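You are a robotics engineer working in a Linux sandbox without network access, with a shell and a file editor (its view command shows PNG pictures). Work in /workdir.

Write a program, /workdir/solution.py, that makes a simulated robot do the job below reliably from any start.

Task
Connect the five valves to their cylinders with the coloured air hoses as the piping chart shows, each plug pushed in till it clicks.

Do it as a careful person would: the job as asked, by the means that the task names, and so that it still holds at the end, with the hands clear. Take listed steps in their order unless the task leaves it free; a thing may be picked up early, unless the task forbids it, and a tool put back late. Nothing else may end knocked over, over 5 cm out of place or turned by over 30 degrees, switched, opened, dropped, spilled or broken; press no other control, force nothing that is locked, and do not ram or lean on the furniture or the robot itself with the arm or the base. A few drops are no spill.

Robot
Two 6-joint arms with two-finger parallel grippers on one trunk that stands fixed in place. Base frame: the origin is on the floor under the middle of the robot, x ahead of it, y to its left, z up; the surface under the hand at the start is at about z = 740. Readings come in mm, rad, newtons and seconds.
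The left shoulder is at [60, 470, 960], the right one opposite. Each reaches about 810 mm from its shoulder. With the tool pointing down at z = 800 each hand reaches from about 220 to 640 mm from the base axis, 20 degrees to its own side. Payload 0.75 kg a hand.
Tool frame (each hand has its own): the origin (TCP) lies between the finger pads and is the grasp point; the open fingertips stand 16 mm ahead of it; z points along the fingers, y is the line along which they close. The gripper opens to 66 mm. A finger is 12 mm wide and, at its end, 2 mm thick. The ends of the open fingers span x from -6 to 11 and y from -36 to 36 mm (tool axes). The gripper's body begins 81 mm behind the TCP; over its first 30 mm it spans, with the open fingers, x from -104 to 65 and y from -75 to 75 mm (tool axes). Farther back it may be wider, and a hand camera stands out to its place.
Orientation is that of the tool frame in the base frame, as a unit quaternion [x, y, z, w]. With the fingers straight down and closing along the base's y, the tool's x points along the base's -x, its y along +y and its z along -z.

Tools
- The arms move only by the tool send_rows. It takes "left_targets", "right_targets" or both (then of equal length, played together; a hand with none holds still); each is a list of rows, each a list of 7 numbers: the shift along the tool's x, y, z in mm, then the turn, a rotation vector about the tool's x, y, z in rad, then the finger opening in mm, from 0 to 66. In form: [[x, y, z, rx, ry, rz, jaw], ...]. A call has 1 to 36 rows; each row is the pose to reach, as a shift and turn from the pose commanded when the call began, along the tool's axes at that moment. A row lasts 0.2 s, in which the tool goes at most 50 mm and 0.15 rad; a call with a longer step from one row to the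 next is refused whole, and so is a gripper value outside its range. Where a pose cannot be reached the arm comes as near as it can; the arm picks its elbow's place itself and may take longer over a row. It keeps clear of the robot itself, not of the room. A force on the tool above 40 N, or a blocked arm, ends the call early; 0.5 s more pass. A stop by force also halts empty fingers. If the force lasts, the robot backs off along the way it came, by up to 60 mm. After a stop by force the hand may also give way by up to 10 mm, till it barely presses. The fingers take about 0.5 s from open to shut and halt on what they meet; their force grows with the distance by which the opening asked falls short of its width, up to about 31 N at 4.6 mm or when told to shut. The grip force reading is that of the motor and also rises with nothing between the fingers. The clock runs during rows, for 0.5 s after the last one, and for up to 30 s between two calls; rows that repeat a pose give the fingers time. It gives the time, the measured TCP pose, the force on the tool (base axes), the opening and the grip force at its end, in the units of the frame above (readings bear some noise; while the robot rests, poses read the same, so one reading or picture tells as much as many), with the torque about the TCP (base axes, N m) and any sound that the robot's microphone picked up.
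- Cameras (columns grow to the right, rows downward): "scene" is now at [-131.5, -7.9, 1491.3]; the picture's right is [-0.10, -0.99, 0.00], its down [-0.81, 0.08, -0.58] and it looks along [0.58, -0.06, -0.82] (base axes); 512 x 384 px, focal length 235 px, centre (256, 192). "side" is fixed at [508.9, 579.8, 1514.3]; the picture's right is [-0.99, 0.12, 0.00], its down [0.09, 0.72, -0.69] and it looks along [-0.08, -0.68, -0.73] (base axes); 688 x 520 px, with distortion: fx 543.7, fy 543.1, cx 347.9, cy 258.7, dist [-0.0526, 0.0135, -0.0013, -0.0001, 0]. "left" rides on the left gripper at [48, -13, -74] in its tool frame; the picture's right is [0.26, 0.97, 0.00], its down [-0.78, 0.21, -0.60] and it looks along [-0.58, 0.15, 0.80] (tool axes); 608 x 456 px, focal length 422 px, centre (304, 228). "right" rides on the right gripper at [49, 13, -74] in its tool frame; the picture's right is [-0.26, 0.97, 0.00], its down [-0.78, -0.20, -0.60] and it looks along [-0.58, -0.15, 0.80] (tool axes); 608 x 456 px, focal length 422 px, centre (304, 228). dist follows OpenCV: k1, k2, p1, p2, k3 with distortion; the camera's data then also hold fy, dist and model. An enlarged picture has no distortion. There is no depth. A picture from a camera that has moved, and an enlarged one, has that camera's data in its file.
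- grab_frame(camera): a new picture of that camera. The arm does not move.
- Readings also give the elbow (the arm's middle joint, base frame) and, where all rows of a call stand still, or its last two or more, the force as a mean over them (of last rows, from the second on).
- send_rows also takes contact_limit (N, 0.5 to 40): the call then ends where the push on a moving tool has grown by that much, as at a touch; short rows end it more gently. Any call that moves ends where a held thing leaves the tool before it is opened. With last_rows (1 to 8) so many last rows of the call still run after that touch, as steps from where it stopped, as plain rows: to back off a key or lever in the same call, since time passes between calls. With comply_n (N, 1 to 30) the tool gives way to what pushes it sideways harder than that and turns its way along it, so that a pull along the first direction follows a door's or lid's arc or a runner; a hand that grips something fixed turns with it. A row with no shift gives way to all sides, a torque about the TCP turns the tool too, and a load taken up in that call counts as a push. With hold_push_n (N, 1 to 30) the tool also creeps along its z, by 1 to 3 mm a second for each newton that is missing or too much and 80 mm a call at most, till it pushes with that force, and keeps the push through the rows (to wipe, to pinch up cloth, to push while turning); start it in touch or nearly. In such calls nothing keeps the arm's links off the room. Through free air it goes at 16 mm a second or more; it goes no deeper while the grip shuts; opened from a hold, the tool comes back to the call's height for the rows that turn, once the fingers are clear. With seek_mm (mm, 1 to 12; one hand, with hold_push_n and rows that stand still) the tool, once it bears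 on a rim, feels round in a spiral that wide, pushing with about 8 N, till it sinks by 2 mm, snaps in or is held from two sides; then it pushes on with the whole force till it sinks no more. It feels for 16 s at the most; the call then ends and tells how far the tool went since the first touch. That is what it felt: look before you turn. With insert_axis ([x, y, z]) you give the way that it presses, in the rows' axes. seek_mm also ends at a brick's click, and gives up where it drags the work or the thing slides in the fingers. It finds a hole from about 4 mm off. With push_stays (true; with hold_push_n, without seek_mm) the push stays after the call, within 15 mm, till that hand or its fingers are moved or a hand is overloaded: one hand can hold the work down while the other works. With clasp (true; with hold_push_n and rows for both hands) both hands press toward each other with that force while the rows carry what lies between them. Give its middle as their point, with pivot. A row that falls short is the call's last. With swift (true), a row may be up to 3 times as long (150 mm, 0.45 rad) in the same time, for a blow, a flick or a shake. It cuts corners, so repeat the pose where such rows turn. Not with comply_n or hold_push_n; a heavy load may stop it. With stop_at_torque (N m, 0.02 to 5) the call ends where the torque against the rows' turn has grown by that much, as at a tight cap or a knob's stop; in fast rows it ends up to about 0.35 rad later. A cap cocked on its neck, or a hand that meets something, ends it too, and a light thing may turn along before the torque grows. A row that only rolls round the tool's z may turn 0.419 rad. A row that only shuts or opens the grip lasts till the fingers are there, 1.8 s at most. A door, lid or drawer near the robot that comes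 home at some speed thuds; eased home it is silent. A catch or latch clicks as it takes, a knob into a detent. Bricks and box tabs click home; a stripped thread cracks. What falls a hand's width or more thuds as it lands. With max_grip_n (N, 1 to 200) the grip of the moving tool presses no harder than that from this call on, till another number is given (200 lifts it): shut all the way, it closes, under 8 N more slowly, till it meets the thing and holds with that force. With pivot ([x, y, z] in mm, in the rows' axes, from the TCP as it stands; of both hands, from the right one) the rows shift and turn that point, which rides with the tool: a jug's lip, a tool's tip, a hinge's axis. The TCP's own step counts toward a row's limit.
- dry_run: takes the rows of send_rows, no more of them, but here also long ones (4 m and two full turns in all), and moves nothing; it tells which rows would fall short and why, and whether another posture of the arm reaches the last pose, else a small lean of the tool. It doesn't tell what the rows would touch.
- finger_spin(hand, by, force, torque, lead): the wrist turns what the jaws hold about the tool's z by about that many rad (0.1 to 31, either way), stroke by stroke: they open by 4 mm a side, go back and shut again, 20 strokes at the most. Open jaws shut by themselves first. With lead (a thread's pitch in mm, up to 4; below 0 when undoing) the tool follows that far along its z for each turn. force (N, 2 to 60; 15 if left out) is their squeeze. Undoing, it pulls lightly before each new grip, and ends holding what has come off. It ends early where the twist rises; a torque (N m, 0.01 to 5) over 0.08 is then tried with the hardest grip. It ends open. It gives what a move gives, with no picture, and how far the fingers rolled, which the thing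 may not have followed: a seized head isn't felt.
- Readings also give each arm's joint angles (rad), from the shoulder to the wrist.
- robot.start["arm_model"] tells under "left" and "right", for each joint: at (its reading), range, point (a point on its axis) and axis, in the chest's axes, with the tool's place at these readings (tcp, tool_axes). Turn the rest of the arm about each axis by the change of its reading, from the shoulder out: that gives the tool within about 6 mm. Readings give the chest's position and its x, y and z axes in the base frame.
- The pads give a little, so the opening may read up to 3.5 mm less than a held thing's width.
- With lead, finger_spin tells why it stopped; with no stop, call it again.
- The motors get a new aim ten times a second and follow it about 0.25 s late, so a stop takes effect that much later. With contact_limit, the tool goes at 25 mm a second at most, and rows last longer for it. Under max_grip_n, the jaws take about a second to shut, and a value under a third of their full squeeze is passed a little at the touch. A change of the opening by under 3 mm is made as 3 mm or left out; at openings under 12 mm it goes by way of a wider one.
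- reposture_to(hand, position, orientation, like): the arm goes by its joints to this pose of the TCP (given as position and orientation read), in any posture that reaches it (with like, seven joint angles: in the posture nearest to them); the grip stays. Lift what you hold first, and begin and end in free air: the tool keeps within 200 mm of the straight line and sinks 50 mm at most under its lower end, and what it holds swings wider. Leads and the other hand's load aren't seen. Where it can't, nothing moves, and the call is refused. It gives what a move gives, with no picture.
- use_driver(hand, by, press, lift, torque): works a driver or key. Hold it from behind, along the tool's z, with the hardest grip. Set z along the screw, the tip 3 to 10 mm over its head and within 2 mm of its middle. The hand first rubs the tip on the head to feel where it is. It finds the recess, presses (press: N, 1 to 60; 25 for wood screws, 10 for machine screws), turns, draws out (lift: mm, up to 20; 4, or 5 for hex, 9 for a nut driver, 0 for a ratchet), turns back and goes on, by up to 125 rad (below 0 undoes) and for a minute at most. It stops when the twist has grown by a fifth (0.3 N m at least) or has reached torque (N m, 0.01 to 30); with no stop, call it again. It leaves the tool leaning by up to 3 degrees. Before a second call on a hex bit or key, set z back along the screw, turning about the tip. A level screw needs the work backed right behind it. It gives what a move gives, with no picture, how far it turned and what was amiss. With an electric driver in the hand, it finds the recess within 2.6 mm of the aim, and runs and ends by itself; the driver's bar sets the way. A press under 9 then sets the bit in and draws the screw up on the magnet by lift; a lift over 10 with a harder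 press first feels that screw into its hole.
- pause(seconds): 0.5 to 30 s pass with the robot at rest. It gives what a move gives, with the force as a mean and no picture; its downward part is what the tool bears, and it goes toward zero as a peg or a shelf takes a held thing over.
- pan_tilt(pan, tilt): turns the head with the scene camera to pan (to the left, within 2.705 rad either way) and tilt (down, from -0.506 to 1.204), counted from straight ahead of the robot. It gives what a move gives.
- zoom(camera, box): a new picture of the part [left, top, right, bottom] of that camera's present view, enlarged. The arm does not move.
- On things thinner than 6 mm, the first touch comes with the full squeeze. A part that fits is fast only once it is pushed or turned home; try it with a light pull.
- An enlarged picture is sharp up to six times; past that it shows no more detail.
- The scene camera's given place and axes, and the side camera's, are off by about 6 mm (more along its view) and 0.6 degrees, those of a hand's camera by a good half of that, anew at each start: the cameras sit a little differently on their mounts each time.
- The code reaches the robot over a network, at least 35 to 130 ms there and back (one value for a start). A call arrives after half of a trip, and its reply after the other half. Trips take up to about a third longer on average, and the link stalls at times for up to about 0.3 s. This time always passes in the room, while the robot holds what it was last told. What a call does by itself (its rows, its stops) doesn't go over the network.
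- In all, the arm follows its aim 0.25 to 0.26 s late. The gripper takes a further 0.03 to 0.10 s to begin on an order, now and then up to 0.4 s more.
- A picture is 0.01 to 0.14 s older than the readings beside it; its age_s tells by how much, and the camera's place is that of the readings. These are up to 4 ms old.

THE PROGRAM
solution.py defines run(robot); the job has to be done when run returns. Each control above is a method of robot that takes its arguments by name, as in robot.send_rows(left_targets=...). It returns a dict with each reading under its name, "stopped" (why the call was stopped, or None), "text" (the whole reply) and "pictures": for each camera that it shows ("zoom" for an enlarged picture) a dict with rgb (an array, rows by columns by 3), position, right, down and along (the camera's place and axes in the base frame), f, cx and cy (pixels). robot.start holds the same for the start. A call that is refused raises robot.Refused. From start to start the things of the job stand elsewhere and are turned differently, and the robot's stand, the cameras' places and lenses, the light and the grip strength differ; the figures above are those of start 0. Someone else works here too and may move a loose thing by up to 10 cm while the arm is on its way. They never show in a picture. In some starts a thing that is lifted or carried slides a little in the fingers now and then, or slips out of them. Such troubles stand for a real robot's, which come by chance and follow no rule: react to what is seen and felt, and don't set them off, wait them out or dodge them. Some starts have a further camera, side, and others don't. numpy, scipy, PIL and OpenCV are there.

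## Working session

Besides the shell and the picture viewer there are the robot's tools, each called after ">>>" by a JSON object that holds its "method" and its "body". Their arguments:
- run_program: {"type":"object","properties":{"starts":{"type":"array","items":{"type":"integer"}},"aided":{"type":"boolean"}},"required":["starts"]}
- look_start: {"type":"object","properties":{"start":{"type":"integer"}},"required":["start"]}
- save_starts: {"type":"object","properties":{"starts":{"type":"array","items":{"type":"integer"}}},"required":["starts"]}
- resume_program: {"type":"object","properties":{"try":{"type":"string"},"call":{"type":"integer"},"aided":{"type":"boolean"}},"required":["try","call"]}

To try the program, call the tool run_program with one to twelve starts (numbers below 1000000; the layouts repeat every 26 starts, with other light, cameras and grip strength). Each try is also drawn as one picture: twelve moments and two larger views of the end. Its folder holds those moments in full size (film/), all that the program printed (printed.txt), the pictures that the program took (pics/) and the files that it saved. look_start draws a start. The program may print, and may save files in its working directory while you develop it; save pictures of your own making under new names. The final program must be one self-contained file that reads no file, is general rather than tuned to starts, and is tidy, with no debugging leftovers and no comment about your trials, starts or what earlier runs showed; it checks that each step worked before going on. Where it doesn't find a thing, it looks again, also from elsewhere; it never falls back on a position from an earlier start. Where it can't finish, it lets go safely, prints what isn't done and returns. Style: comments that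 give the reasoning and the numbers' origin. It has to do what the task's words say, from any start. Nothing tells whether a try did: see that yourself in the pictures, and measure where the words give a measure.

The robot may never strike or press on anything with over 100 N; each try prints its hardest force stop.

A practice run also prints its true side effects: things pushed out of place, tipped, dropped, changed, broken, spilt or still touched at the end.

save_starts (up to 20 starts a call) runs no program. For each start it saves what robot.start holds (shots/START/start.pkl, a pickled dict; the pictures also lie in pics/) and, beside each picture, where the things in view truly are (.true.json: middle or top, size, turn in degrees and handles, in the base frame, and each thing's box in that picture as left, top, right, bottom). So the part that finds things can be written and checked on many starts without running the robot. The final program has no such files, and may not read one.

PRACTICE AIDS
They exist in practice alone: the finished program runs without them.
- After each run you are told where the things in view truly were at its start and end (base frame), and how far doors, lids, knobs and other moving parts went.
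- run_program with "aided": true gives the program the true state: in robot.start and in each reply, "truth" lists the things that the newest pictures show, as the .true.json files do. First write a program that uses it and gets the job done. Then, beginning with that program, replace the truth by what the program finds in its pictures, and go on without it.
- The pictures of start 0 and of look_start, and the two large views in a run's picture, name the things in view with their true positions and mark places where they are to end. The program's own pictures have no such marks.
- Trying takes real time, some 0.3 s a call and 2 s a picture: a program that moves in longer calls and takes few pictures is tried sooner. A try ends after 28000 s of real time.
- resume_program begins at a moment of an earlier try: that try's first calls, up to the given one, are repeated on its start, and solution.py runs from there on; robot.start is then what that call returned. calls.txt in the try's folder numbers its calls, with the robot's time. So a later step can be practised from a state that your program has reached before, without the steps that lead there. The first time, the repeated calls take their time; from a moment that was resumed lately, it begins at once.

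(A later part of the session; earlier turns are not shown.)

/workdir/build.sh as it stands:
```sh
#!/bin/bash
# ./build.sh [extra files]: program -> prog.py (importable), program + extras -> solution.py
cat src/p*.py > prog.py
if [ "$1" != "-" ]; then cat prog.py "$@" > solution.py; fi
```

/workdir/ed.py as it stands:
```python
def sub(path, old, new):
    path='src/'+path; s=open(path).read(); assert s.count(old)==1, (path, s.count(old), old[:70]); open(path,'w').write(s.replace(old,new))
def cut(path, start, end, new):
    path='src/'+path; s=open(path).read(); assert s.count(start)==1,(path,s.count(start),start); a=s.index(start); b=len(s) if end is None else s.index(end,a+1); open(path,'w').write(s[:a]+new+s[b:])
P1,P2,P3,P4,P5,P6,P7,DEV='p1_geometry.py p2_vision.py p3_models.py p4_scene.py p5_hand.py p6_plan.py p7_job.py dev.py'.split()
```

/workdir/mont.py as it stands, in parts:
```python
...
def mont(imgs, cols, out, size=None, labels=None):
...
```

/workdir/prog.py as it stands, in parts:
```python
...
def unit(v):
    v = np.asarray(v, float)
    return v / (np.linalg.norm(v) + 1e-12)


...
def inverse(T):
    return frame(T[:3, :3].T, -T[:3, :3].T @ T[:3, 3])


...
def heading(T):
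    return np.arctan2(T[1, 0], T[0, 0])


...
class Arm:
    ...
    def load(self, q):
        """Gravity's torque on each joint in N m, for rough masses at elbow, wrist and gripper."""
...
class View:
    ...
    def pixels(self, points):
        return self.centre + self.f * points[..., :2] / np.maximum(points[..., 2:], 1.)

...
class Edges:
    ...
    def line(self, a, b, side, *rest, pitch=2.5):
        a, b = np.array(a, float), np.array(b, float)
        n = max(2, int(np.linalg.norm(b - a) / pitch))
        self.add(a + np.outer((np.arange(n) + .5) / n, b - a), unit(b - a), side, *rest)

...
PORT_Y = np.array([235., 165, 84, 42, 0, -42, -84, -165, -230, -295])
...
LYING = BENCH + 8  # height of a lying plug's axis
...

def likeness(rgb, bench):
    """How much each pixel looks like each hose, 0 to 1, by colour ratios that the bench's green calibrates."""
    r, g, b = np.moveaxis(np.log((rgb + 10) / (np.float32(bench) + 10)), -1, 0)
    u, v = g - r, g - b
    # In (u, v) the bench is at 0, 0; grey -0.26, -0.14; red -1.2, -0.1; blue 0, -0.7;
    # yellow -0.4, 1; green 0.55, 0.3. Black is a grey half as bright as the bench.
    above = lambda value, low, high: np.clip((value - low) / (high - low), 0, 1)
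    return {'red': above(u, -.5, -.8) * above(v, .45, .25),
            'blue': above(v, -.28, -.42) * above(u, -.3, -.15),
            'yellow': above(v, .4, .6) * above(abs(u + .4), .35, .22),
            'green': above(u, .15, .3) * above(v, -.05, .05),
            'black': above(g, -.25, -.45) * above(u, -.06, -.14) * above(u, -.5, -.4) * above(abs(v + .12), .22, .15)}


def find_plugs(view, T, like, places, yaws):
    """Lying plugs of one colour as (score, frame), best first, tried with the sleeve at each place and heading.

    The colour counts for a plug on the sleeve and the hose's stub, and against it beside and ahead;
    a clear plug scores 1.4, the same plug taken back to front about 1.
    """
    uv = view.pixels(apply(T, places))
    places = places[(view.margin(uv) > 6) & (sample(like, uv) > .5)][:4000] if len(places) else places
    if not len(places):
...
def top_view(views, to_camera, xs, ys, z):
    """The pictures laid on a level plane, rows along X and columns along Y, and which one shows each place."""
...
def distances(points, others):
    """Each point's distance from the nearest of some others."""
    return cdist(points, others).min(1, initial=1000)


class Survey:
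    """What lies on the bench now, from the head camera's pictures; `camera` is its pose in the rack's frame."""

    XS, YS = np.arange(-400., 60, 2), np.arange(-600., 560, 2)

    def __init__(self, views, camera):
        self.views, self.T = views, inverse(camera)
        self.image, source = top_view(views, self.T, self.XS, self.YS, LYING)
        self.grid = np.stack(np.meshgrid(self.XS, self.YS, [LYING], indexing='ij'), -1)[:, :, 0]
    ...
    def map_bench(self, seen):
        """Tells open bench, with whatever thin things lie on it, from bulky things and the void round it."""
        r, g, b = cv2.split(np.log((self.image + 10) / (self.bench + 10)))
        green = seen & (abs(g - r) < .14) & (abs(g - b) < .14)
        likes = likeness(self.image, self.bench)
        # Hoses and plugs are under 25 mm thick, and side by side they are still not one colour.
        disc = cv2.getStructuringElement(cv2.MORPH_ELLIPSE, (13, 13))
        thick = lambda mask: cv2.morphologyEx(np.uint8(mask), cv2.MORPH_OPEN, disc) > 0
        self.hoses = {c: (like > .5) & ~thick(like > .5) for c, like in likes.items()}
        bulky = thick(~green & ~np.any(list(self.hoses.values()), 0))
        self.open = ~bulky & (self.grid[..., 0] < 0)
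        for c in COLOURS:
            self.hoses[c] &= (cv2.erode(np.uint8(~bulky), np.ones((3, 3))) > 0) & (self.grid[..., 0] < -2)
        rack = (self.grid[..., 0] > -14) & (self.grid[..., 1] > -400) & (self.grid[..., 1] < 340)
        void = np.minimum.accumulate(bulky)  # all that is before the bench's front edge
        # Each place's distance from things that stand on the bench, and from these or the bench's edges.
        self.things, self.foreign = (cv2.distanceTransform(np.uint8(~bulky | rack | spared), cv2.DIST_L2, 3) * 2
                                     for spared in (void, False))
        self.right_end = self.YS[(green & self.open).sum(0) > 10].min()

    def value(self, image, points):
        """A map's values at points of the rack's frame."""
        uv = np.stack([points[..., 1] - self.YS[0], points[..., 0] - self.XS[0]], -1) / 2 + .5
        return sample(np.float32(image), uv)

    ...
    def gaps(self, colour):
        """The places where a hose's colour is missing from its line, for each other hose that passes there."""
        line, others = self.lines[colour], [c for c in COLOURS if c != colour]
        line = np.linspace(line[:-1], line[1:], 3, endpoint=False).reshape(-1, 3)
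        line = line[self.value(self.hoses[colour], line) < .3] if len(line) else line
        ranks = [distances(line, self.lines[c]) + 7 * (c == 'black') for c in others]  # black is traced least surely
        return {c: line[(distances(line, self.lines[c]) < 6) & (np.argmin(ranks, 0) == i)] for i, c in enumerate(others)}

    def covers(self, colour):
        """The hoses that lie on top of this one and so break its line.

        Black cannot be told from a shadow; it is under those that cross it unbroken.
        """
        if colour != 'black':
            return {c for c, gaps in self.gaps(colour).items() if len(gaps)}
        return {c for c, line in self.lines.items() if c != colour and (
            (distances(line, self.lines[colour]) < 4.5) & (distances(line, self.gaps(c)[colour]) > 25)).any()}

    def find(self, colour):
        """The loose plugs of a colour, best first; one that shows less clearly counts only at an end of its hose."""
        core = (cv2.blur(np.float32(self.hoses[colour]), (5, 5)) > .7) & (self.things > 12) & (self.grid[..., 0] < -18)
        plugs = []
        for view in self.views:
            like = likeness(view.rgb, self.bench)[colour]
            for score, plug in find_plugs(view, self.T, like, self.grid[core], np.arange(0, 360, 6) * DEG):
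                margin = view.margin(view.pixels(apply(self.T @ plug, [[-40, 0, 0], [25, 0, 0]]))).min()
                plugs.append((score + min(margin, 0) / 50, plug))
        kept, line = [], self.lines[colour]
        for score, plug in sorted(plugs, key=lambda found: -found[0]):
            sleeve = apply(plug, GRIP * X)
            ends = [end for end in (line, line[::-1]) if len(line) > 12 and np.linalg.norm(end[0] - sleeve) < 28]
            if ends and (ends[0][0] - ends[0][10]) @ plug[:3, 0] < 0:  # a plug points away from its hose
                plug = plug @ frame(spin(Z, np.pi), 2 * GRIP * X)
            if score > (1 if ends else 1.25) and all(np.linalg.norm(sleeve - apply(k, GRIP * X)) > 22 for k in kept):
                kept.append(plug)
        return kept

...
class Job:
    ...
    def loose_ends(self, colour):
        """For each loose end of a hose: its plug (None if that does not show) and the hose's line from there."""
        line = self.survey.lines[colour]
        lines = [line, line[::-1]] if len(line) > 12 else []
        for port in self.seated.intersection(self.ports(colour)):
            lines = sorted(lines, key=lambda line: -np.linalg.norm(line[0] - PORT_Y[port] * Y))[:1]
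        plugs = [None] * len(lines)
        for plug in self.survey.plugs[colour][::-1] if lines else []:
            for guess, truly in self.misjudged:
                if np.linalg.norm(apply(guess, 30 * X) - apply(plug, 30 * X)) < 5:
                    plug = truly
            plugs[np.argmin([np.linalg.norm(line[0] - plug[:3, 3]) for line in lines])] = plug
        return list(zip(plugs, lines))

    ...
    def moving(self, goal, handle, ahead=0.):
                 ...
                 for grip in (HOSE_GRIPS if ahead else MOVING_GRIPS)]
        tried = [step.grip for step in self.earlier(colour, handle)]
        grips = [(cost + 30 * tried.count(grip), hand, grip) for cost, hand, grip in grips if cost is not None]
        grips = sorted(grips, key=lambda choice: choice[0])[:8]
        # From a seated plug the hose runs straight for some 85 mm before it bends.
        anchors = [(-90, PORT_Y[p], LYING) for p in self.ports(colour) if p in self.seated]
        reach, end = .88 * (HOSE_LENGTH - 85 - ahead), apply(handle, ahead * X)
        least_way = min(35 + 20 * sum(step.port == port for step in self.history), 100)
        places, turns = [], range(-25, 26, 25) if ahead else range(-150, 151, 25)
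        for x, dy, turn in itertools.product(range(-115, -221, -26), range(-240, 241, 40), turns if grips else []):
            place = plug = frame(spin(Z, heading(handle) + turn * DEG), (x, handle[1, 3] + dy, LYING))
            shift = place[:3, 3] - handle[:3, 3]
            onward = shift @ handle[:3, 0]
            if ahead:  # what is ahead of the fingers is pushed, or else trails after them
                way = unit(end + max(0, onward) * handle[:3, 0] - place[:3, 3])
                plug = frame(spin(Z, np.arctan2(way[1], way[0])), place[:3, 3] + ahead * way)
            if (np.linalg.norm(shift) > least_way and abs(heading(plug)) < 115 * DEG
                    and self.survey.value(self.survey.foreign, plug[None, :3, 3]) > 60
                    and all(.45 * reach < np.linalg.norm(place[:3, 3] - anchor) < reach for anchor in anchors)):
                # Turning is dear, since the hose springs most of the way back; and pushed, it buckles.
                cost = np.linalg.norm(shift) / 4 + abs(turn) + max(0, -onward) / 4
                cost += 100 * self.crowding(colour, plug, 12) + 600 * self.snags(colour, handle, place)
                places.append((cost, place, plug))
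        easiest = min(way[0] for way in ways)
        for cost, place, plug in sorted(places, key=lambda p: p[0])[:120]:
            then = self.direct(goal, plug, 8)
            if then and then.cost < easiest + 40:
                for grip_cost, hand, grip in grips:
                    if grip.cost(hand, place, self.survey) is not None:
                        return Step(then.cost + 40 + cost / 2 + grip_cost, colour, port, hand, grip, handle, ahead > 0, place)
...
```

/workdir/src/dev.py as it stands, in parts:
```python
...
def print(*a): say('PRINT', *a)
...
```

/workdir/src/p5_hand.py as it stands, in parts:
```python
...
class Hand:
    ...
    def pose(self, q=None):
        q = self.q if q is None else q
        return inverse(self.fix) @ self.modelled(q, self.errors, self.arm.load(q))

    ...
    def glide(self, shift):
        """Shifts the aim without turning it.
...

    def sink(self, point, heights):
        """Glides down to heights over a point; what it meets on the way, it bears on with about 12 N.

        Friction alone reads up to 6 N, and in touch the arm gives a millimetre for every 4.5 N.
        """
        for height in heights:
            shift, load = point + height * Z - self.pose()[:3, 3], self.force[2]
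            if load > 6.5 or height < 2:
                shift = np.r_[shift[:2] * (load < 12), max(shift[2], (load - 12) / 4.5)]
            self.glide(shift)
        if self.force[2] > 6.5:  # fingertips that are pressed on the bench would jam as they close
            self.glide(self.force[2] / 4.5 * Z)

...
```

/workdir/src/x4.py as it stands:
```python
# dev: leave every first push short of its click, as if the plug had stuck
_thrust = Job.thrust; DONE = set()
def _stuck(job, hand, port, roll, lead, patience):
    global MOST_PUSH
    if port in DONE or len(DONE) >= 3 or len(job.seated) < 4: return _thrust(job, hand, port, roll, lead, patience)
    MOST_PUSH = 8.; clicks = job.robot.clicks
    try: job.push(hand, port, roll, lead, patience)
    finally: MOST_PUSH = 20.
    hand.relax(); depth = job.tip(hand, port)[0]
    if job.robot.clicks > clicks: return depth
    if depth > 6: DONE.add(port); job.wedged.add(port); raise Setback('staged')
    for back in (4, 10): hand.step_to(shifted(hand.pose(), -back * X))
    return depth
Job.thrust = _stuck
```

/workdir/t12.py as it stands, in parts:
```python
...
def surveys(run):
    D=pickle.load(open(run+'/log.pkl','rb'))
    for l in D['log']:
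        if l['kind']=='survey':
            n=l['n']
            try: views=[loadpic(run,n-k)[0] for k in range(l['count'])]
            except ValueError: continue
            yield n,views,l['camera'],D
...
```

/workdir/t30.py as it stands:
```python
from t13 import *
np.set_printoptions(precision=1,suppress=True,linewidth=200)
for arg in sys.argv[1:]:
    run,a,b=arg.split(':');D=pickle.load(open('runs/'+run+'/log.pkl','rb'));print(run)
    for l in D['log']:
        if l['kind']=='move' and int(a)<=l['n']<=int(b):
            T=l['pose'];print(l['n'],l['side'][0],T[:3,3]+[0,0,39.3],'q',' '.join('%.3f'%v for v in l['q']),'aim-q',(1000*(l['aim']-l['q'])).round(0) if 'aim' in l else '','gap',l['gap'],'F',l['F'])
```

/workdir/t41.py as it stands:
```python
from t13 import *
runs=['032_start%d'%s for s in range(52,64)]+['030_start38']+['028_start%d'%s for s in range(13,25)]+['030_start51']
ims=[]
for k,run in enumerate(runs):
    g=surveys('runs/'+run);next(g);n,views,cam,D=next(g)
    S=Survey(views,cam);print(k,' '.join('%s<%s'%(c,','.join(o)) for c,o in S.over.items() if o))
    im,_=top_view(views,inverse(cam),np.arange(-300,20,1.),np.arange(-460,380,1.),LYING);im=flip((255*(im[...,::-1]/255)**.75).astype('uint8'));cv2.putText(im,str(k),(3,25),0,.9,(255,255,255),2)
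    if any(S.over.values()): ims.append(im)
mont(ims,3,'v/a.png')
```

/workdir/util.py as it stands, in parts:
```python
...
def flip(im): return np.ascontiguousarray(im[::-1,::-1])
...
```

View /workdir/v/a.png

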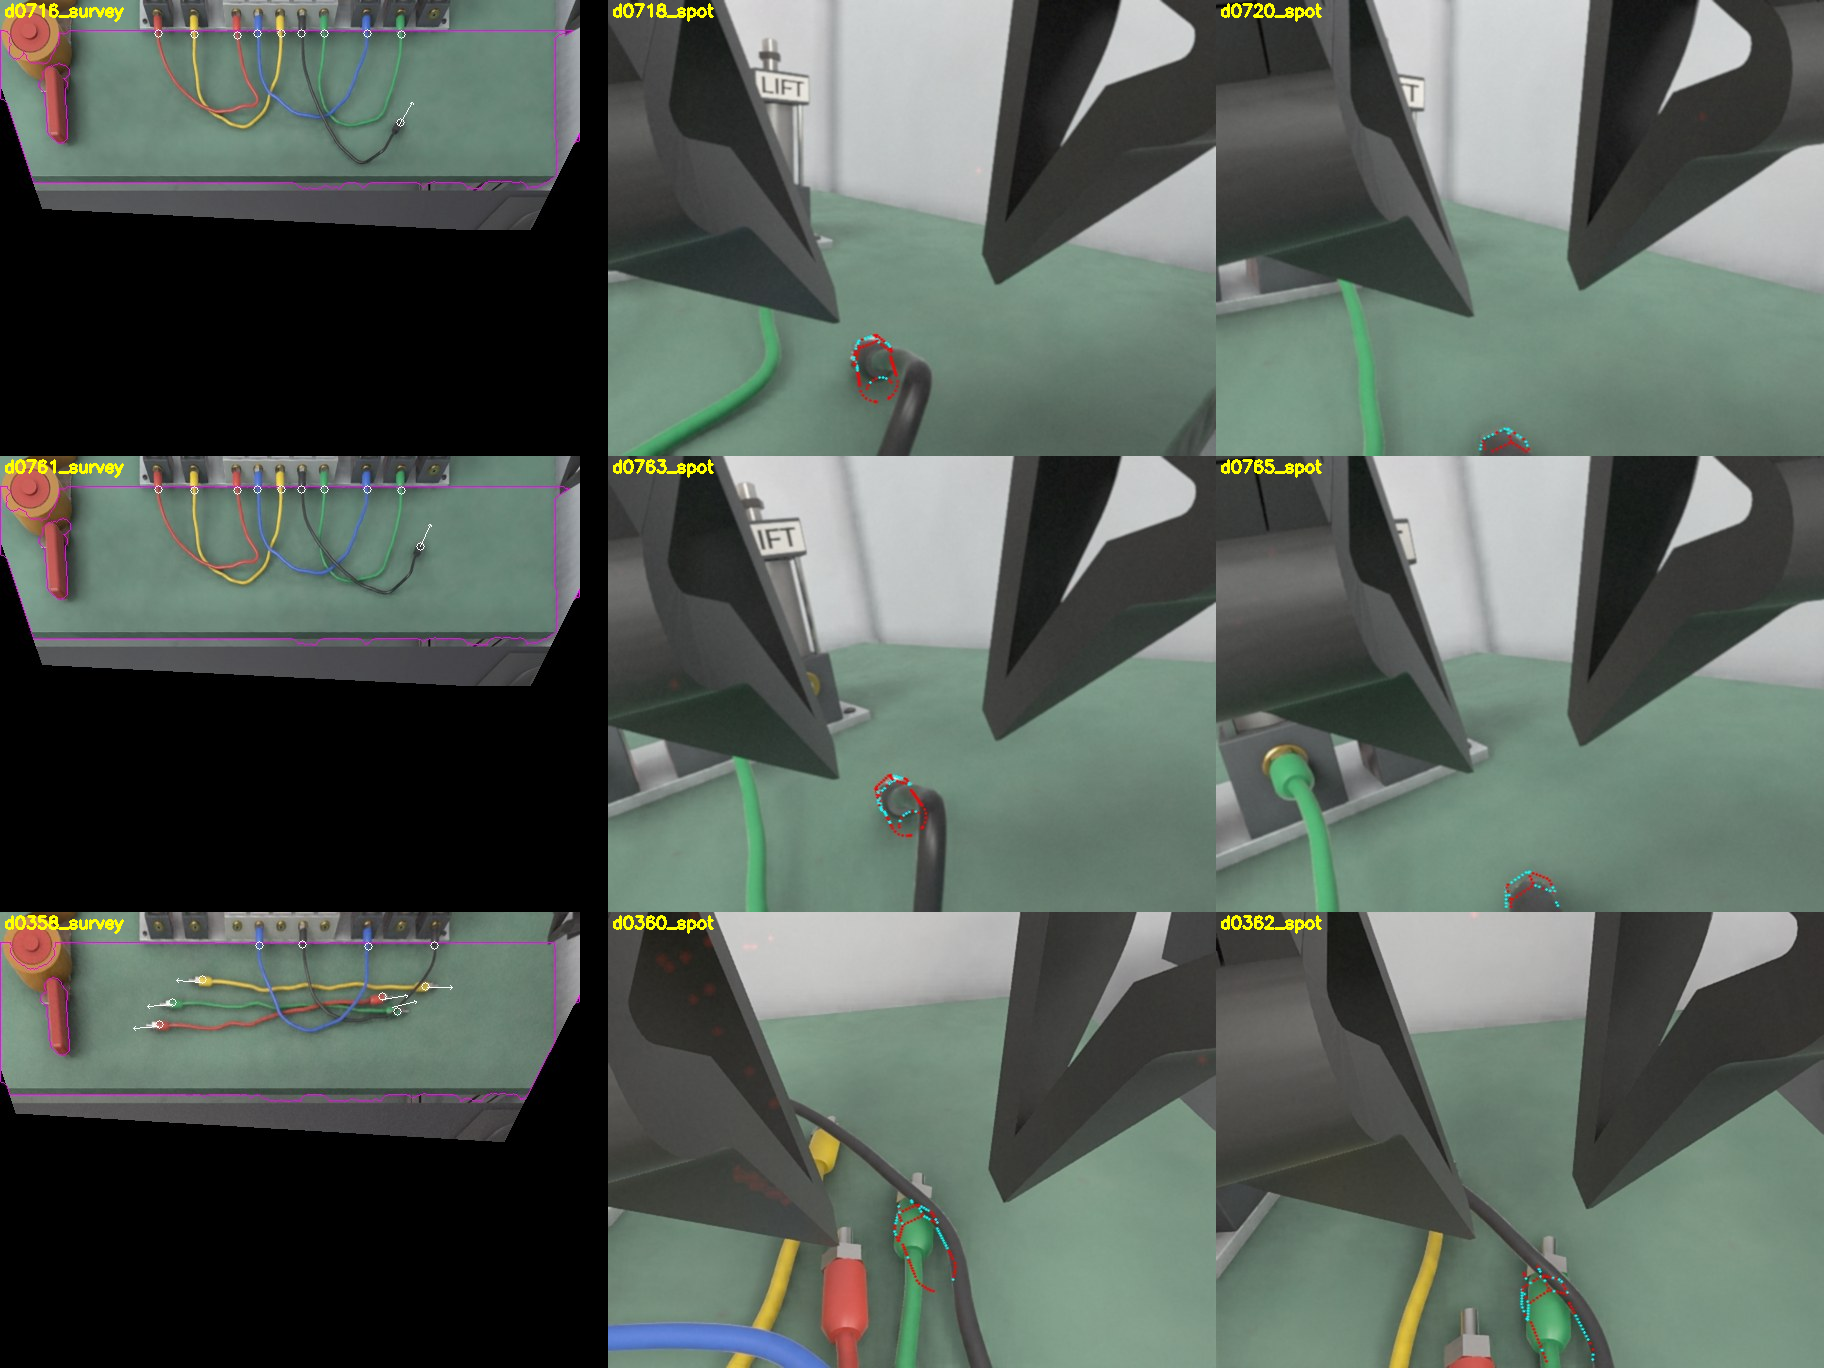

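```bash
cd /workdir && cp prog.py old/prog_033.py && python3 - <<'E'
from ed import *
cut(P3,"def likeness(rgb, bench):","def find_plugs",'''def likeness(rgb, bench, gloss=0):
    """How much each pixel looks like each hose, 0 to 1, by colour ratios that the bench's green calibrates.

    A highlight on black is as bright as the bench; it counts as dark if it is narrower than `gloss` pixels.
    """
    r, g, b = np.moveaxis(np.log((rgb + 10) / (np.float32(bench) + 10)), -1, 0)
    u, v = g - r, g - b
    if gloss:
        g = cv2.morphologyEx(g, cv2.MORPH_OPEN, cv2.getStructuringElement(cv2.MORPH_ELLIPSE, (int(gloss) | 1,) * 2))
    # In (u, v) the bench is at 0, 0; grey -0.26, -0.14; red -1.2, -0.1; blue 0, -0.7;
    # yellow -0.4, 1; green 0.55, 0.3. Black is a grey half as bright as the bench.
    above = lambda value, low, high: np.clip((value - low) / (high - low), 0, 1)
    return {'red': above(u, -.5, -.8) * above(v, .45, .25),
            'blue': above(v, -.28, -.42) * above(u, -.3, -.15),
            'yellow': above(v, .4, .6) * above(abs(u + .4), .35, .22),
            'green': above(u, .15, .3) * above(v, -.05, .05),
            'black': above(g, -.25, -.45) * above(u, -.06, -.14) * above(u, -.5, -.4) * above(abs(v + .12), .22, .15)}


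''')
sub(P4,"likes = likeness(self.image, self.bench)","likes = likeness(self.image, self.bench, GLOSS / 2)")
sub(P4,"like = likeness(view.rgb, self.bench)[colour]","like = likeness(view.rgb, self.bench, GLOSS * view.f / self.T[2, 3])[colour]")
sub(P4,"class Survey:",'''GLOSS = 10.  # a highlight on a sleeve is narrower than this (mm)


class Survey:''')
E
./build.sh -; cat t12.py | head -30
```

```text
from t9 import *
def surveys(run):
    D=pickle.load(open(run+'/log.pkl','rb'))
    for l in D['log']:
        if l['kind']=='survey':
            n=l['n']
            try: views=[loadpic(run,n-k)[0] for k in range(l['count'])]
            except ValueError: continue
            yield n,views,l['camera'],D
def show(S):
    im=(255*(S.image[...,::-1]/255)**.75).astype('uint8')
    px=lambda p:(int((p[1]-S.YS[0])/2),int((p[0]-S.XS[0])/2))
    for c,l in S.lines.items():
        if len(l): cv2.polylines(im,[np.array([px(p) for p in l])],False,(255,255,255),1);[cv2.circle(im,px(p),4,(255,0,255),1) for p in l[[0,-1]]]
    for c,l in S.plugs.items():
        for F in l: cv2.arrowedLine(im,px(F[:3,3]),px(apply(F,[50,0,0])),(0,255,255),1)
    return flip(im)
if __name__=='__main__':
    ims=[]
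    for run in sys.argv[1:]:
        for n,views,cam,D in surveys(run):
            t=time.time();S=Survey(views,cam);ims.append(show(S))
            print(n,[len(l)*5 for l in S.lines.values()],np.array([int(S.shows_plug(p,c)) for p,c in enumerate(D['colours'])]),'%.1fs'%(time.time()-t))
    mont(ims,3,'v/a.png')
```

```bash
cd /workdir && cat > t46.py <<'E'
import sys,glob,importlib.util,pickle
from t12 import surveys,np,cv2
cv2.setNumThreads(1)
spec=importlib.util.spec_from_file_location('m',sys.argv[1]);m=importlib.util.module_from_spec(spec);spec.loader.exec_module(m)
out={}
for run in sorted(glob.glob('runs/03[023]_start*')+glob.glob('runs/028_start*')):
    last=None
    for k,(n,views,cam,D) in enumerate(surveys(run)):
        if k==0 or k%3!=1: continue
        S=m.Survey(views,cam);l=S.lines['black']
        seated=[sum(bool(len(S.lines[c])) and np.linalg.norm(S.lines[c][[0,-1],:2]-(0,m.PORT_Y[p]),axis=1).min()<22 for p,cc in enumerate(D['colours']) if cc==c) for c in m.COLOURS]
        out[run,n]=dict(seated=seated,plugs={c:[(p[:2,3].round(),round(m.heading(p)/m.DEG)) for p in v] for c,v in S.plugs.items()},length={c:5*len(v) for c,v in S.lines.items()},over=S.over)
pickle.dump(out,open(sys.argv[2],'wb'))
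E
(OMP_NUM_THREADS=1 python3 t46.py old/prog_033.py v/old.pkl & OMP_NUM_THREADS=1 python3 t46.py prog.py v/new.pkl; wait)
cat > t47.py <<'E'
import pickle,numpy as np
A,B=[pickle.load(open('v/%s.pkl'%k,'rb')) for k in ('old','new')]
C=list(next(iter(A.values()))['plugs'])
for name,R in (('old',A),('new',B)):
    print(name,len(R),{c:(sum(max(0,2-r['seated'][i]-len(r['plugs'][c])) for r in R.values()),sum(max(0,len(r['plugs'][c])-2+r['seated'][i]) for r in R.values()),sum(2-r['seated'][i] for r in R.values())) for i,c in enumerate(C)})
for k in A:
    a,b=A[k],B[k];want=2-b['seated'][4]
    if len(b['plugs']['black'])!=want or abs(a['length']['black']-b['length']['black'])>25: print(k[0][5:],k[1],want,len(a['plugs']['black']),len(b['plugs']['black']),a['length']['black'],b['length']['black'])
print('over changes',[(k[0][5:],k[1],c,A[k]['over'][c]^B[k]['over'][c]) for k in A for c in C if A[k]['over'][c]!=B[k]['over'][c] and B[k]['seated'][C.index(c)]==0 and any(B[k]['seated'][C.index(d)]==0 for d in A[k]['over'][c]^B[k]['over'][c])])
E
python3 t47.py
```

```text
old 249 {'red': (np.int64(23), 0, np.int64(248)), 'blue': (4, 0, np.int64(360)), 'yellow': (np.int64(10), np.int64(5), np.int64(243)), 'green': (np.int64(14), 0, np.int64(220)), 'black': (np.int64(56), 0, np.int64(299))}
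new 249 {'red': (np.int64(23), 0, np.int64(248)), 'blue': (4, 0, np.int64(360)), 'yellow': (np.int64(10), np.int64(5), np.int64(243)), 'green': (np.int64(14), 0, np.int64(220)), 'black': (np.int64(32), np.int64(1), np.int64(299))}
028_start13 123 2 1 1 420 420
028_start13 558 1 0 0 475 475
028_start14 31 2 0 1 460 455
028_start19 176 2 1 1 480 475
028_start24 194 2 1 1 460 470
028_start24 305 2 2 1 460 480
030_start29 278 1 0 0 470 470
030_start30 168 2 1 1 475 475
030_start30 264 2 1 0 290 290
030_start46 198 2 1 1 325 325
030_start46 334 2 1 1 465 465
030_start48 146 1 0 0 265 265
030_start48 261 1 0 0 265 265
030_start48 343 1 0 0 265 265
030_start48 561 1 0 0 265 265
030_start48 676 1 0 0 260 260
030_start48 751 1 0 0 260 260
032_start54 348 2 1 1 415 425
032_start55 271 1 0 0 480 470
032_start56 158 2 1 1 465 480
032_start57 690 1 0 0 485 485
032_start58 326 1 0 0 340 335
032_start58 449 1 0 0 475 475
032_start60 326 0 0 1 455 450
032_start61 416 2 0 0 60 60
032_start62 303 2 1 1 465 470
032_start63 757 1 0 0 475 475
033_start57 661 1 0 0 475 480
033_start57 881 1 0 0 485 490
033_start61 618 2 0 1 420 415
033_start84 737 1 0 0 450 450
over changes [('028_start18', 266, 'green', {'black'}), ('028_start18', 266, 'black', {'green'}), ('033_start83', 31, 'black', {'blue'})]
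```

```bash
cd /workdir && cat > t48.py <<'E'
from t13 import *
ims=[]
for a in sys.argv[1:]:
    run,want=a.split(':');want=list(map(int,want.split(',')))
    for n,views,cam,D in surveys('runs/'+run):
        if n in want:
            S=Survey(views,cam);l=S.lines['black']
            for e in (l[0],l[-1]):
                if any(np.linalg.norm(p[:3,3]-e)<35 for p in S.plugs['black']): continue
                xs,ys=e[0]+np.arange(-50,50,.5),e[1]+np.arange(-60,60,.5)
                im,_=top_view(views,inverse(cam),xs,ys,LYING)
                like=likeness(im,S.bench,20)['black']
                ims+= [flip((255*(im[...,::-1]/255)**.75).astype('uint8')),flip(np.uint8(np.dstack([like*255]*3)))]
mont(ims,8,'v/a.png')
E
python3 t48.py 028_start13:123 028_start14:31 028_start19:176 028_start24:194,305 030_start30:168 030_start46:334 032_start54:348 032_start56:158 032_start62:303; python3 t40.py 033_start57:31 033_start83:31 >/dev/null 2>&1 --; python3 t48.py 028_start13:123 028_start14:31 028_start19:176 028_start24:194,305 030_start30:168 030_start46:334 032_start54:348 032_start56:158 032_start62:303
```

```text
(no output)
```

View /workdir/v/a.png

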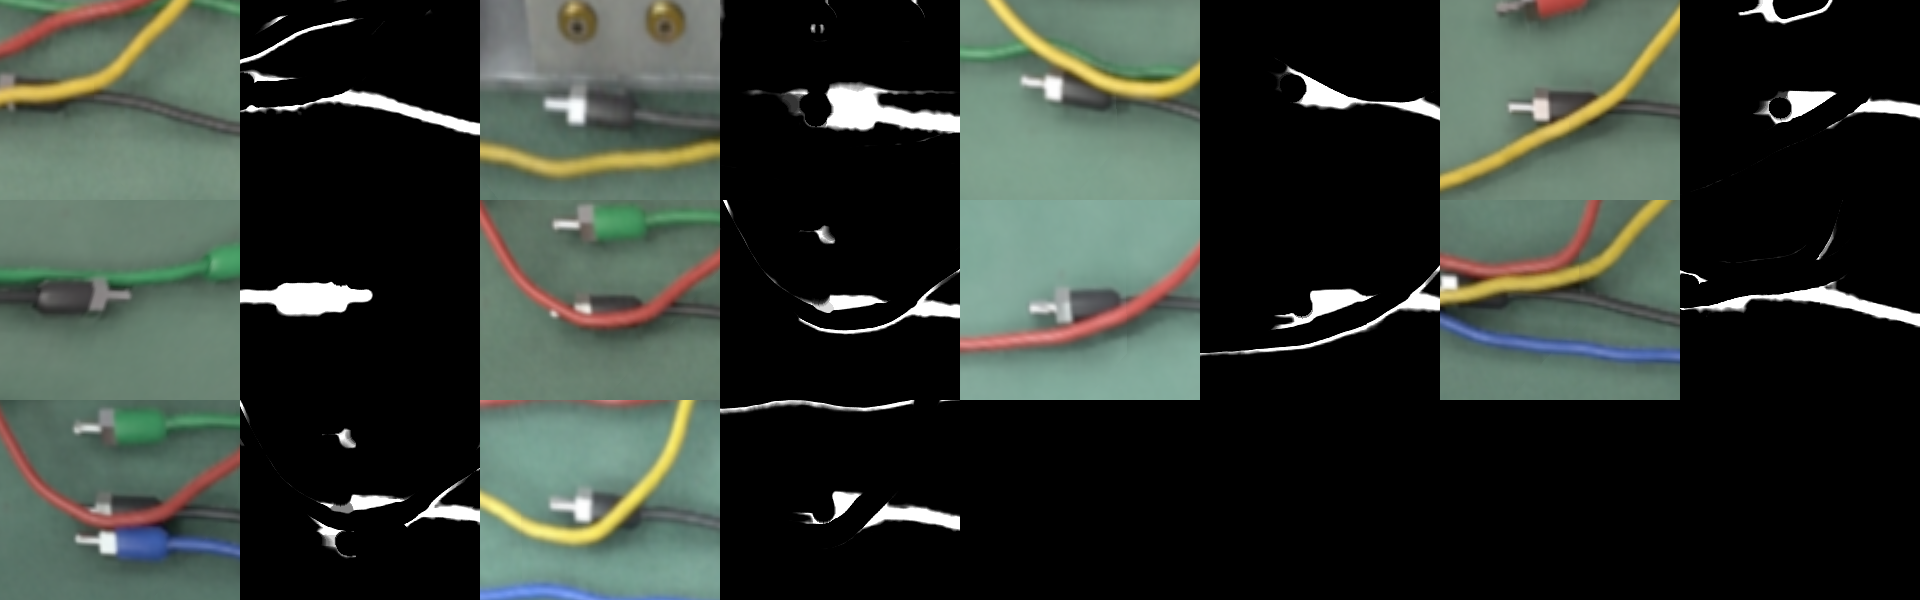

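```bash
cd /workdir && python3 - <<'E'
from ed import *
sub(P4,'''        for view in self.views:
            like = likeness(view.rgb, self.bench, GLOSS * view.f / self.T[2, 3])[colour]''','''        # With its highlight filled in, a black sleeve may merge with its hexagon; so it is tried both ways.
        for view, gloss in itertools.product(self.views, {0, GLOSS * (colour == 'black')}):
            like = likeness(view.rgb, self.bench, gloss * view.f / self.T[2, 3])[colour]''')
E
./build.sh -; cat > t43.py <<'E'
from t13 import *
ims=[]
for run in ('033_start57','033_start83','032_start57'):
  for n,views,cam,D in surveys('runs/'+run):
    if n in (31,):
        S=Survey(views,cam);print(S.over['black'],distances(S.lines['blue'],S.lines['black'])[distances(S.lines['blue'],S.gaps('blue')['black'])>25].min())
        im=cv2.resize((255*(S.image[...,::-1]/255)**.75).astype('uint8'),None,fx=6,fy=6,interpolation=cv2.INTER_NEAREST)
        for c,col in (('blue',(0,255,0)),('black',(255,255,255))):
            for p in S.lines[c]: cv2.circle(im,(int(((p[1]-S.YS[0])/2+.5)*6),int(((p[0]-S.XS[0])/2+.5)*6)),3,col,-1)
        ims.append(flip(im[int(110*3):int(230*3),int(380*3):int(560*3)]));break
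mont(ims,3,'v/a.png')
E
python3 t43.py
```

```text
set() 5.276706645274887
{'blue'} 1.801384756664033
{'blue'} 4.428485674429721
```

View /workdir/v/a.png

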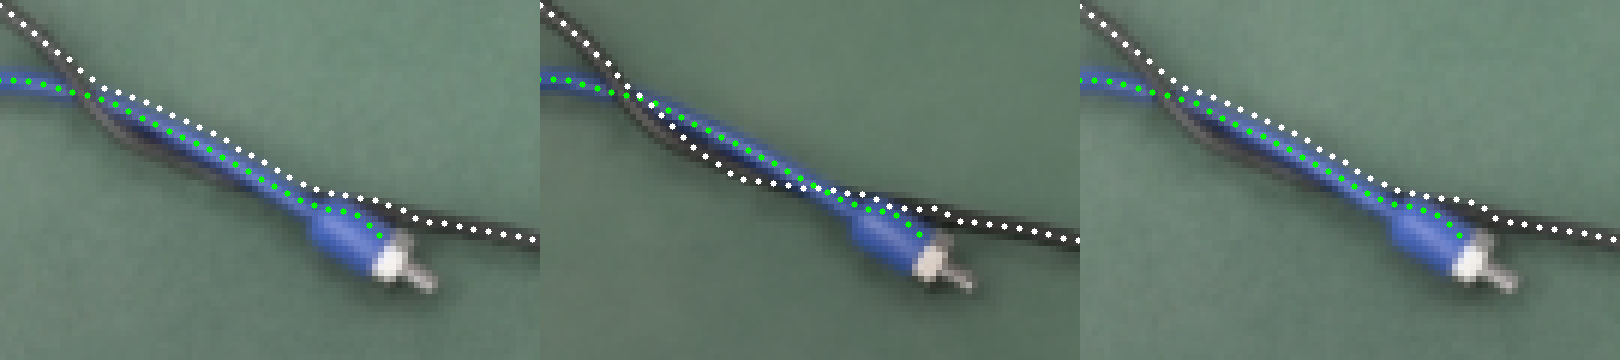

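```bash
cd /workdir && python3 - <<'E'
from ed import *
sub(P4,"self.lines[colour]) < 4.5)","self.lines[colour]) < 6)")
sub(P4,"it is under those that cross it unbroken.","it counts as under those that cross or touch it unbroken.")
sub(P7,'''                cost = np.linalg.norm(shift) / 4 + abs(turn) + max(0, -onward) / 4
''','''                pushed = max(0, -onward)
                cost = np.linalg.norm(shift) / 4 + abs(turn) + pushed / 4 + max(0, pushed - 80)
                if pushed and not anchors:  # or else its other end slides on, and must stay on the bench
                    cost += 400 * (self.survey.value(self.survey.foreign, tail[:1] + pushed * unit(tail[0] - tail[-1])) < 25)[0]
''')
sub(P7,'''        places, turns = [],''','''        line = self.survey.lines[colour]
        tail = min(line[:13], line[:-14:-1], key=lambda piece: piece[0] @ handle[:3, 0])
        places, turns = [],''')
E
./build.sh -;  python3 t41.py | tr '\n' ';'; echo; python3 t13.py runs/033_start61 149 259 444 574| grep -v "^  ";python3 t13.py runs/033_start57 31 | tail -1; awk -F'[][ ]' '$2>=435 && $2<=455' runs/033_start59/dev.txt | sed 's/  */ /g'; python3 t30.py 033_start59:441:453
```

```text
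0 ;1 ;2 red<green;3 yellow<green green<black black<red;4 ;5 red<black blue<black yellow<black green<black black<blue;6 red<yellow,green green<red;7 red<yellow yellow<red;8 green<black;9 red<black green<red black<green;10 ;11 red<yellow;12 red<black;13 red<yellow;14 yellow<black green<red,black black<red;15 yellow<red,green;16 ;17 green<red;18 yellow<black green<black black<red;19 blue<green black<blue,green;20 red<green yellow<red;21 ;22 green<yellow;23 red<green green<yellow;24 red<green green<yellow;25 blue<black;
149 green VALVE E right cost 261 [-141. -258.] -100 lean 40 roll 0   far [-150. -424.] PIN red [-192.  244.] 95 bare False c0 1.6s
259 black VALVE D right cost 106 [-230. -209.] -105 lean 40 roll 0   far [-150. -382.] 0.4s
444 black VALVE D right cost 164 [-238. -130.] -117 lean 0 roll 0 back  -> [-219. -210.] -92 1.0s
574 black VALVE D right cost 227 [-235. -130.] -114 lean 0 roll 0 back  -> [-219. -210.] -114 0.6s
31 black VALVE D right cost 155 [-256. -326.] -90 lean 40 roll 0   far [-150. -382.] PIN blue [-189.  271.] 91 bare False c0 7.7s
[435 622s] TAKE left yellow VALVE C [-44.6 298. -31.3] yaw 87 pitch 0.0 lean 40 roll -24 crowd 0.00 cost 507
[437 630s] search share 0.95 x [ 0.6 -1.5 -1. ] [ 2.3 -0.7 2.2]
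[437 630s] spot [-43. 298.5 -32.3] yaw 89 pitch 0.7 moved [ 1.6 0.6 -1. ]
[439 632s] search share 0.95 x [-0.7 -0.2 0.3] [2.4 0.4 0. ]
[439 632s] spot [-42.8 297.8 -32. ] yaw 89 pitch 0.3 moved [ 0.2 -0.7 0.3]
[448 642s] PRINT Setback with the yellow hose: something is in the way of a finger
[455 652s] TAKE left yellow VALVE C [-41.3 298.5 -31.3] yaw 89 pitch 0.0 lean 20 roll 0 back crowd 0.00 cost -3
033_start59
441 l [-47.7 286.7  30.7] q 0.748 0.886 1.385 -0.785 1.264 2.894 aim-q [  3. -21. -10.  -3.   4.  -3.] gap 27.1 F [5.3, -4.8, -4.2]
442 l [-47.7 284.5  30.8] q 0.752 0.885 1.385 -0.787 1.260 2.902 aim-q [  1.  -1. -20.  -2.   2.  -3.] gap 27.1 F [-6.3, 4.8, 3.6]
443 l [-47.  284.1  30.3] q 0.752 0.887 1.384 -0.789 1.257 2.906 aim-q [  1.   0. -17.  -1.   1.  -4.] gap 27.1 F [-5.0, 4.4, 3.2]
444 l [-46.3 283.2  30.1] q 0.752 0.886 1.385 -0.791 1.251 2.909 aim-q [ -0.   2. -11.  -1.   2.  -2.] gap 27.1 F [-1.3, 0.5, 3.1]
445 l [-46.1 283.6  29.5] q 0.752 0.888 1.384 -0.792 1.251 2.909 aim-q [  0.  -0. -10.  -0.   2.  -2.] gap 19.1 F [-2.9, 1.5, 2.5]
446 l [-46.4 283.8  28.7] q 0.752 0.888 1.387 -0.794 1.248 2.909 aim-q [-0. -2. -1. -1. -3.  6.] gap 19.1 F [1.5, -1.0, 2.2]
447 l [-47.5 285.1  26.7] q 0.752 0.888 1.397 -0.798 1.241 2.915 aim-q [-1. -2. -1.  1. -3.  8.] gap 19.1 F [1.8, -1.9, 2.0]
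448 l [-47.7 285.2  24.7] q 0.752 0.891 1.399 -0.798 1.236 2.920 aim-q [-0. -0. -3. -0. -0.  6.] gap 19.1 F [0.3, -0.4, 2.9]
449 l [-47.6 285.6  25.1] q 0.752 0.891 1.398 -0.799 1.239 2.922 aim-q [  0. -20.  -5.  -2.  -1.  -2.] gap 19.1 F [-3.4, 3.0, 0.0]
450 l [-46.7 284.8  25.1] q 0.752 0.890 1.400 -0.803 1.232 2.922 aim-q [ -0. -19.  -7.   2.   6.  -2.] gap 27.1 F [5.2, -5.2, -3.6]
451 l [-56.2 285.5  69.7] q 0.765 0.773 1.457 -0.785 1.283 2.883 aim-q [  3. -33.   2.   3.   3.  -1.] gap 27.1 F [8.2, -5.4, -5.3]
452 l [-206.1  461.5  261.9] q 0.143 -0.378 2.155 0.007 1.185 -0.033 aim-q [ -0. -11.  -9.   1.  -2.  -2.] gap 27.1 F [1.6, -0.4, -4.9]
```

```bash
cd /workdir && python3 t30.py 033_start59:435:441; cat t27.py | head -20; sed -n '436,443p' runs/033_start59/calls.txt | cut -c1-400; grep -n "def room" -B2 -A10 src/p1_geometry.py
```

```text
033_start59
436 l [-50.9 225.   81.6] q 0.839 0.887 1.174 -0.731 1.436 2.780 aim-q [ 5.  5. -1. -3. -7.  6.] gap 40.1 F [-4.5, 5.0, 1.9]
438 l [-46.4 273.6  40.4] q 0.768 0.892 1.334 -0.777 1.307 2.871 aim-q [ -3. -11.   6.  -0.  -2.  -1.] gap 27.1 F [1.9, -1.9, 3.2]
440 l [-47.6 286.7  30.7] q 0.748 0.887 1.384 -0.785 1.265 2.890 aim-q [  0. -37.  -2.  -3.   3.  -5.] gap 27.1 F [8.8, -7.8, -5.6]
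441 l [-47.7 286.7  30.7] q 0.748 0.886 1.385 -0.785 1.264 2.894 aim-q [  3. -21. -10.  -3.   4.  -3.] gap 27.1 F [5.3, -4.8, -4.2]
from t9 import *
ims=[]
for a in sys.argv[1:]:
    run,n=a.split(':');v,side=loadpic('runs/'+run,int(n));im=(255*(v.rgb[...,::-1]/255)**.7).astype('uint8');ims.append(flip(im) if side in('left','right') else im)
mont(ims,3,'v/a.png')
436 629.8 s send_rows
437 629.9 s grab_frame
438 632.1 s send_rows
439 632.1 s grab_frame
440 633.5 s send_rows
441 634.5 s send_rows
442 635.5 s send_rows
443 636.5 s send_rows
156-        return wrap(at + d)
157-
158:    def room(self, q):
159-        """Radians to the nearest joint limit, or to the straight wrist at which the arm sticks."""
160-        if q is None:
161-            return -1.
162-        return min((q - self.range[:, 0]).min(), (self.range[:, 1] - q).min(), q[4] - .2)
```

```bash
cd /workdir && python3 - <<'E'
from ed import *
cut(P5,"        for height in heights:\n            shift, load","        if self.force[2] > 6.5:  # fingertips",'''        for height in heights:
            self.dip(point + height * Z, height < 2)
        for _ in range(6):  # where the shoulder has to reverse, its slack swallows up to 15 mm
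            if self.force[2] < 9.5 and self.pose()[2, 3] - point[2] > height + 2.5:
                self.dip(point + height * Z, True)
''')
sub(P5,'''        """Glides down to heights over a point; what it meets on the way, it bears on with about 12 N.

        Friction alone reads up to 6 N, and in touch the arm gives a millimetre for every 4.5 N.
        """
''','''        """Glides down to heights over a point; what it meets on the way, it bears on with about 12 N."""
''')
sub(P5,'''    def sink(self, point, heights):''','''    def dip(self, point, wary):
        """One step of sinking. Friction alone reads up to 6 N, and in touch the arm gives a millimetre for 4.5 N."""
        shift, load = point - self.pose()[:3, 3], self.force[2]
        if wary or load > 6.5:
            shift = np.r_[shift[:2] * (load < 12), max(shift[2], (load - 12) / 4.5)]
        self.glide(shift)

    def sink(self, point, heights):''')
E
grep -n "def sink" -A14 src/p5_hand.py; for r in 033_start84:258:278 033_start57:81:103 033_start57:582:606; do python3 t30.py $r | awk '/gap (27|19|11)/' | cut -c1-24,95-150 | sed -n '2,11p'; echo; done
```

```text
227:    def sink(self, point, heights):
228-        """Glides down to heights over a point; what it meets on the way, it bears on with about 12 N."""
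229-        for height in heights:
230-            self.dip(point + height * Z, height < 2)
231-        for _ in range(6):  # where the shoulder has to reverse, its slack swallows up to 15 mm
232-            if self.force[2] < 9.5 and self.pose()[2, 3] - point[2] > height + 2.5:
233-                self.dip(point + height * Z, True)
234-        if self.force[2] > 6.5:  # fingertips that are pressed on the bench would jam as they close
235-            self.glide(self.force[2] / 4.5 * Z)
236-
237-    def press(self, T, lead, force, at):
238-        """Aims at a pose, plus the slack `lead`, plus what the joints' springs need for a force at a point."""
239-        q = self.angles(T)
240-        if q is None:
241-            raise Setback('out of reach')
263 l [-76.2 273.8  32.39.  -4.] gap 27.4 F [9.0, -10.6, -6.7]
264 l [-76.  273.3  32.12.  -3.] gap 27.4 F [1.6, -1.7, -1.3]
265 l [-75.4 272.1  31.30.  -4.] gap 27.4 F [-6.2, 6.5, 3.8]
266 l [-75.3 271.2  30.39.  -3.] gap 27.4 F [-4.6, 4.8, 3.9]
267 l [-74.7 270.6  29.76.  -1.] gap 27.4 F [-1.8, 0.7, 3.7]
268 l [-76.3 270.4  27.56.  -3.] gap 19.2 F [-3.3, 4.5, 2.6]
269 l [-76.1 270.9  26.3.] gap 19.2 F [2.8, -3.1, 0.9]
270 l [-76.8 272.2  23.6.] gap 19.2 F [3.0, -3.8, 1.3]
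271 l [-76.8 272.3  23.10.  -4.] gap 19.2 F [-2.7, 0.5, 3.1]
272 l [-76.6 272.3  23.12.  -3.] gap 19.2 F [4.4, -4.7, -3.2]

86 r [-154.5 -374.3   26-2.] gap 27.2 F [1.6, 1.7, 2.6]
87 r [-155.4 -375.    22 3.] gap 27.4 F [-4.3, -0.1, 8.4]
88 r [-154.8 -374.9   22 -0.   4.] gap 27.7 F [-8.0, -1.4, 11.8]
91 r [-154.  -374.7   22 -2.   5.] gap 27.7 F [-6.1, -1.8, 6.2]
92 r [-153.7 -374.8   22 -4.  -2.] gap 19.0 F [-5.9, -2.7, 5.5]
93 r [-152.9 -374.5   22 -6.  -3.] gap 19.3 F [-6.2, -3.5, 8.2]
94 r [-152.8 -374.5   22 -8.   1.] gap 19.3 F [-7.4, -3.2, 12.0]
95 r [-152.7 -374.5   22 -8.   1.] gap 19.3 F [-7.5, -2.6, 12.0]
96 r [-152.8 -374.5   22 -6.  -5.] gap 19.3 F [-3.3, -1.1, 4.7]
97 r [-152.9 -374.5   22  0.   3.] gap 19.0 F [-3.4, -0.8, 5.7]

583 r [-124.7  -35.2   2   7.  -9.] gap 11.5 F [3.1, 5.5, 10.1]
584 r [-124.8  -35.1   2   4. -10.] gap 11.5 F [-6.9, -4.5, 7.8]
585 r [-124.6  -35.    2   2. -13.] gap 11.8 F [-8.6, -5.7, 8.9]
586 r [-124.6  -35.    2   4. -10.] gap 11.8 F [-5.6, -1.8, 6.6]
587 r [-124.2  -34.5   2  -0.  -2.] gap 11.5 F [-4.2, -2.4, 2.4]
599 r [-121.   -41.3   3  -4.   2.] gap 27.4 F [-6.5, -5.5, 2.4]
601 r [-121.5  -38.1   2  -4.  12.] gap 27.4 F [-5.7, -6.3, 1.8]
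602 r [-122.5  -36.4   2  -4.   1.] gap 27.4 F [-7.0, -5.7, 3.0]
603 r [-121.9  -35.7   1  -5.  -1.] gap 27.4 F [-5.8, -7.3, 4.0]
604 r [-121.2  -35.2   1  -5.  -3.] gap 27.4 F [-3.5, -3.9, 2.3]
```

```bash
cd /workdir && ./build.sh src/dev.py && python3 -c "import solution"
```

```text
(no output)
```

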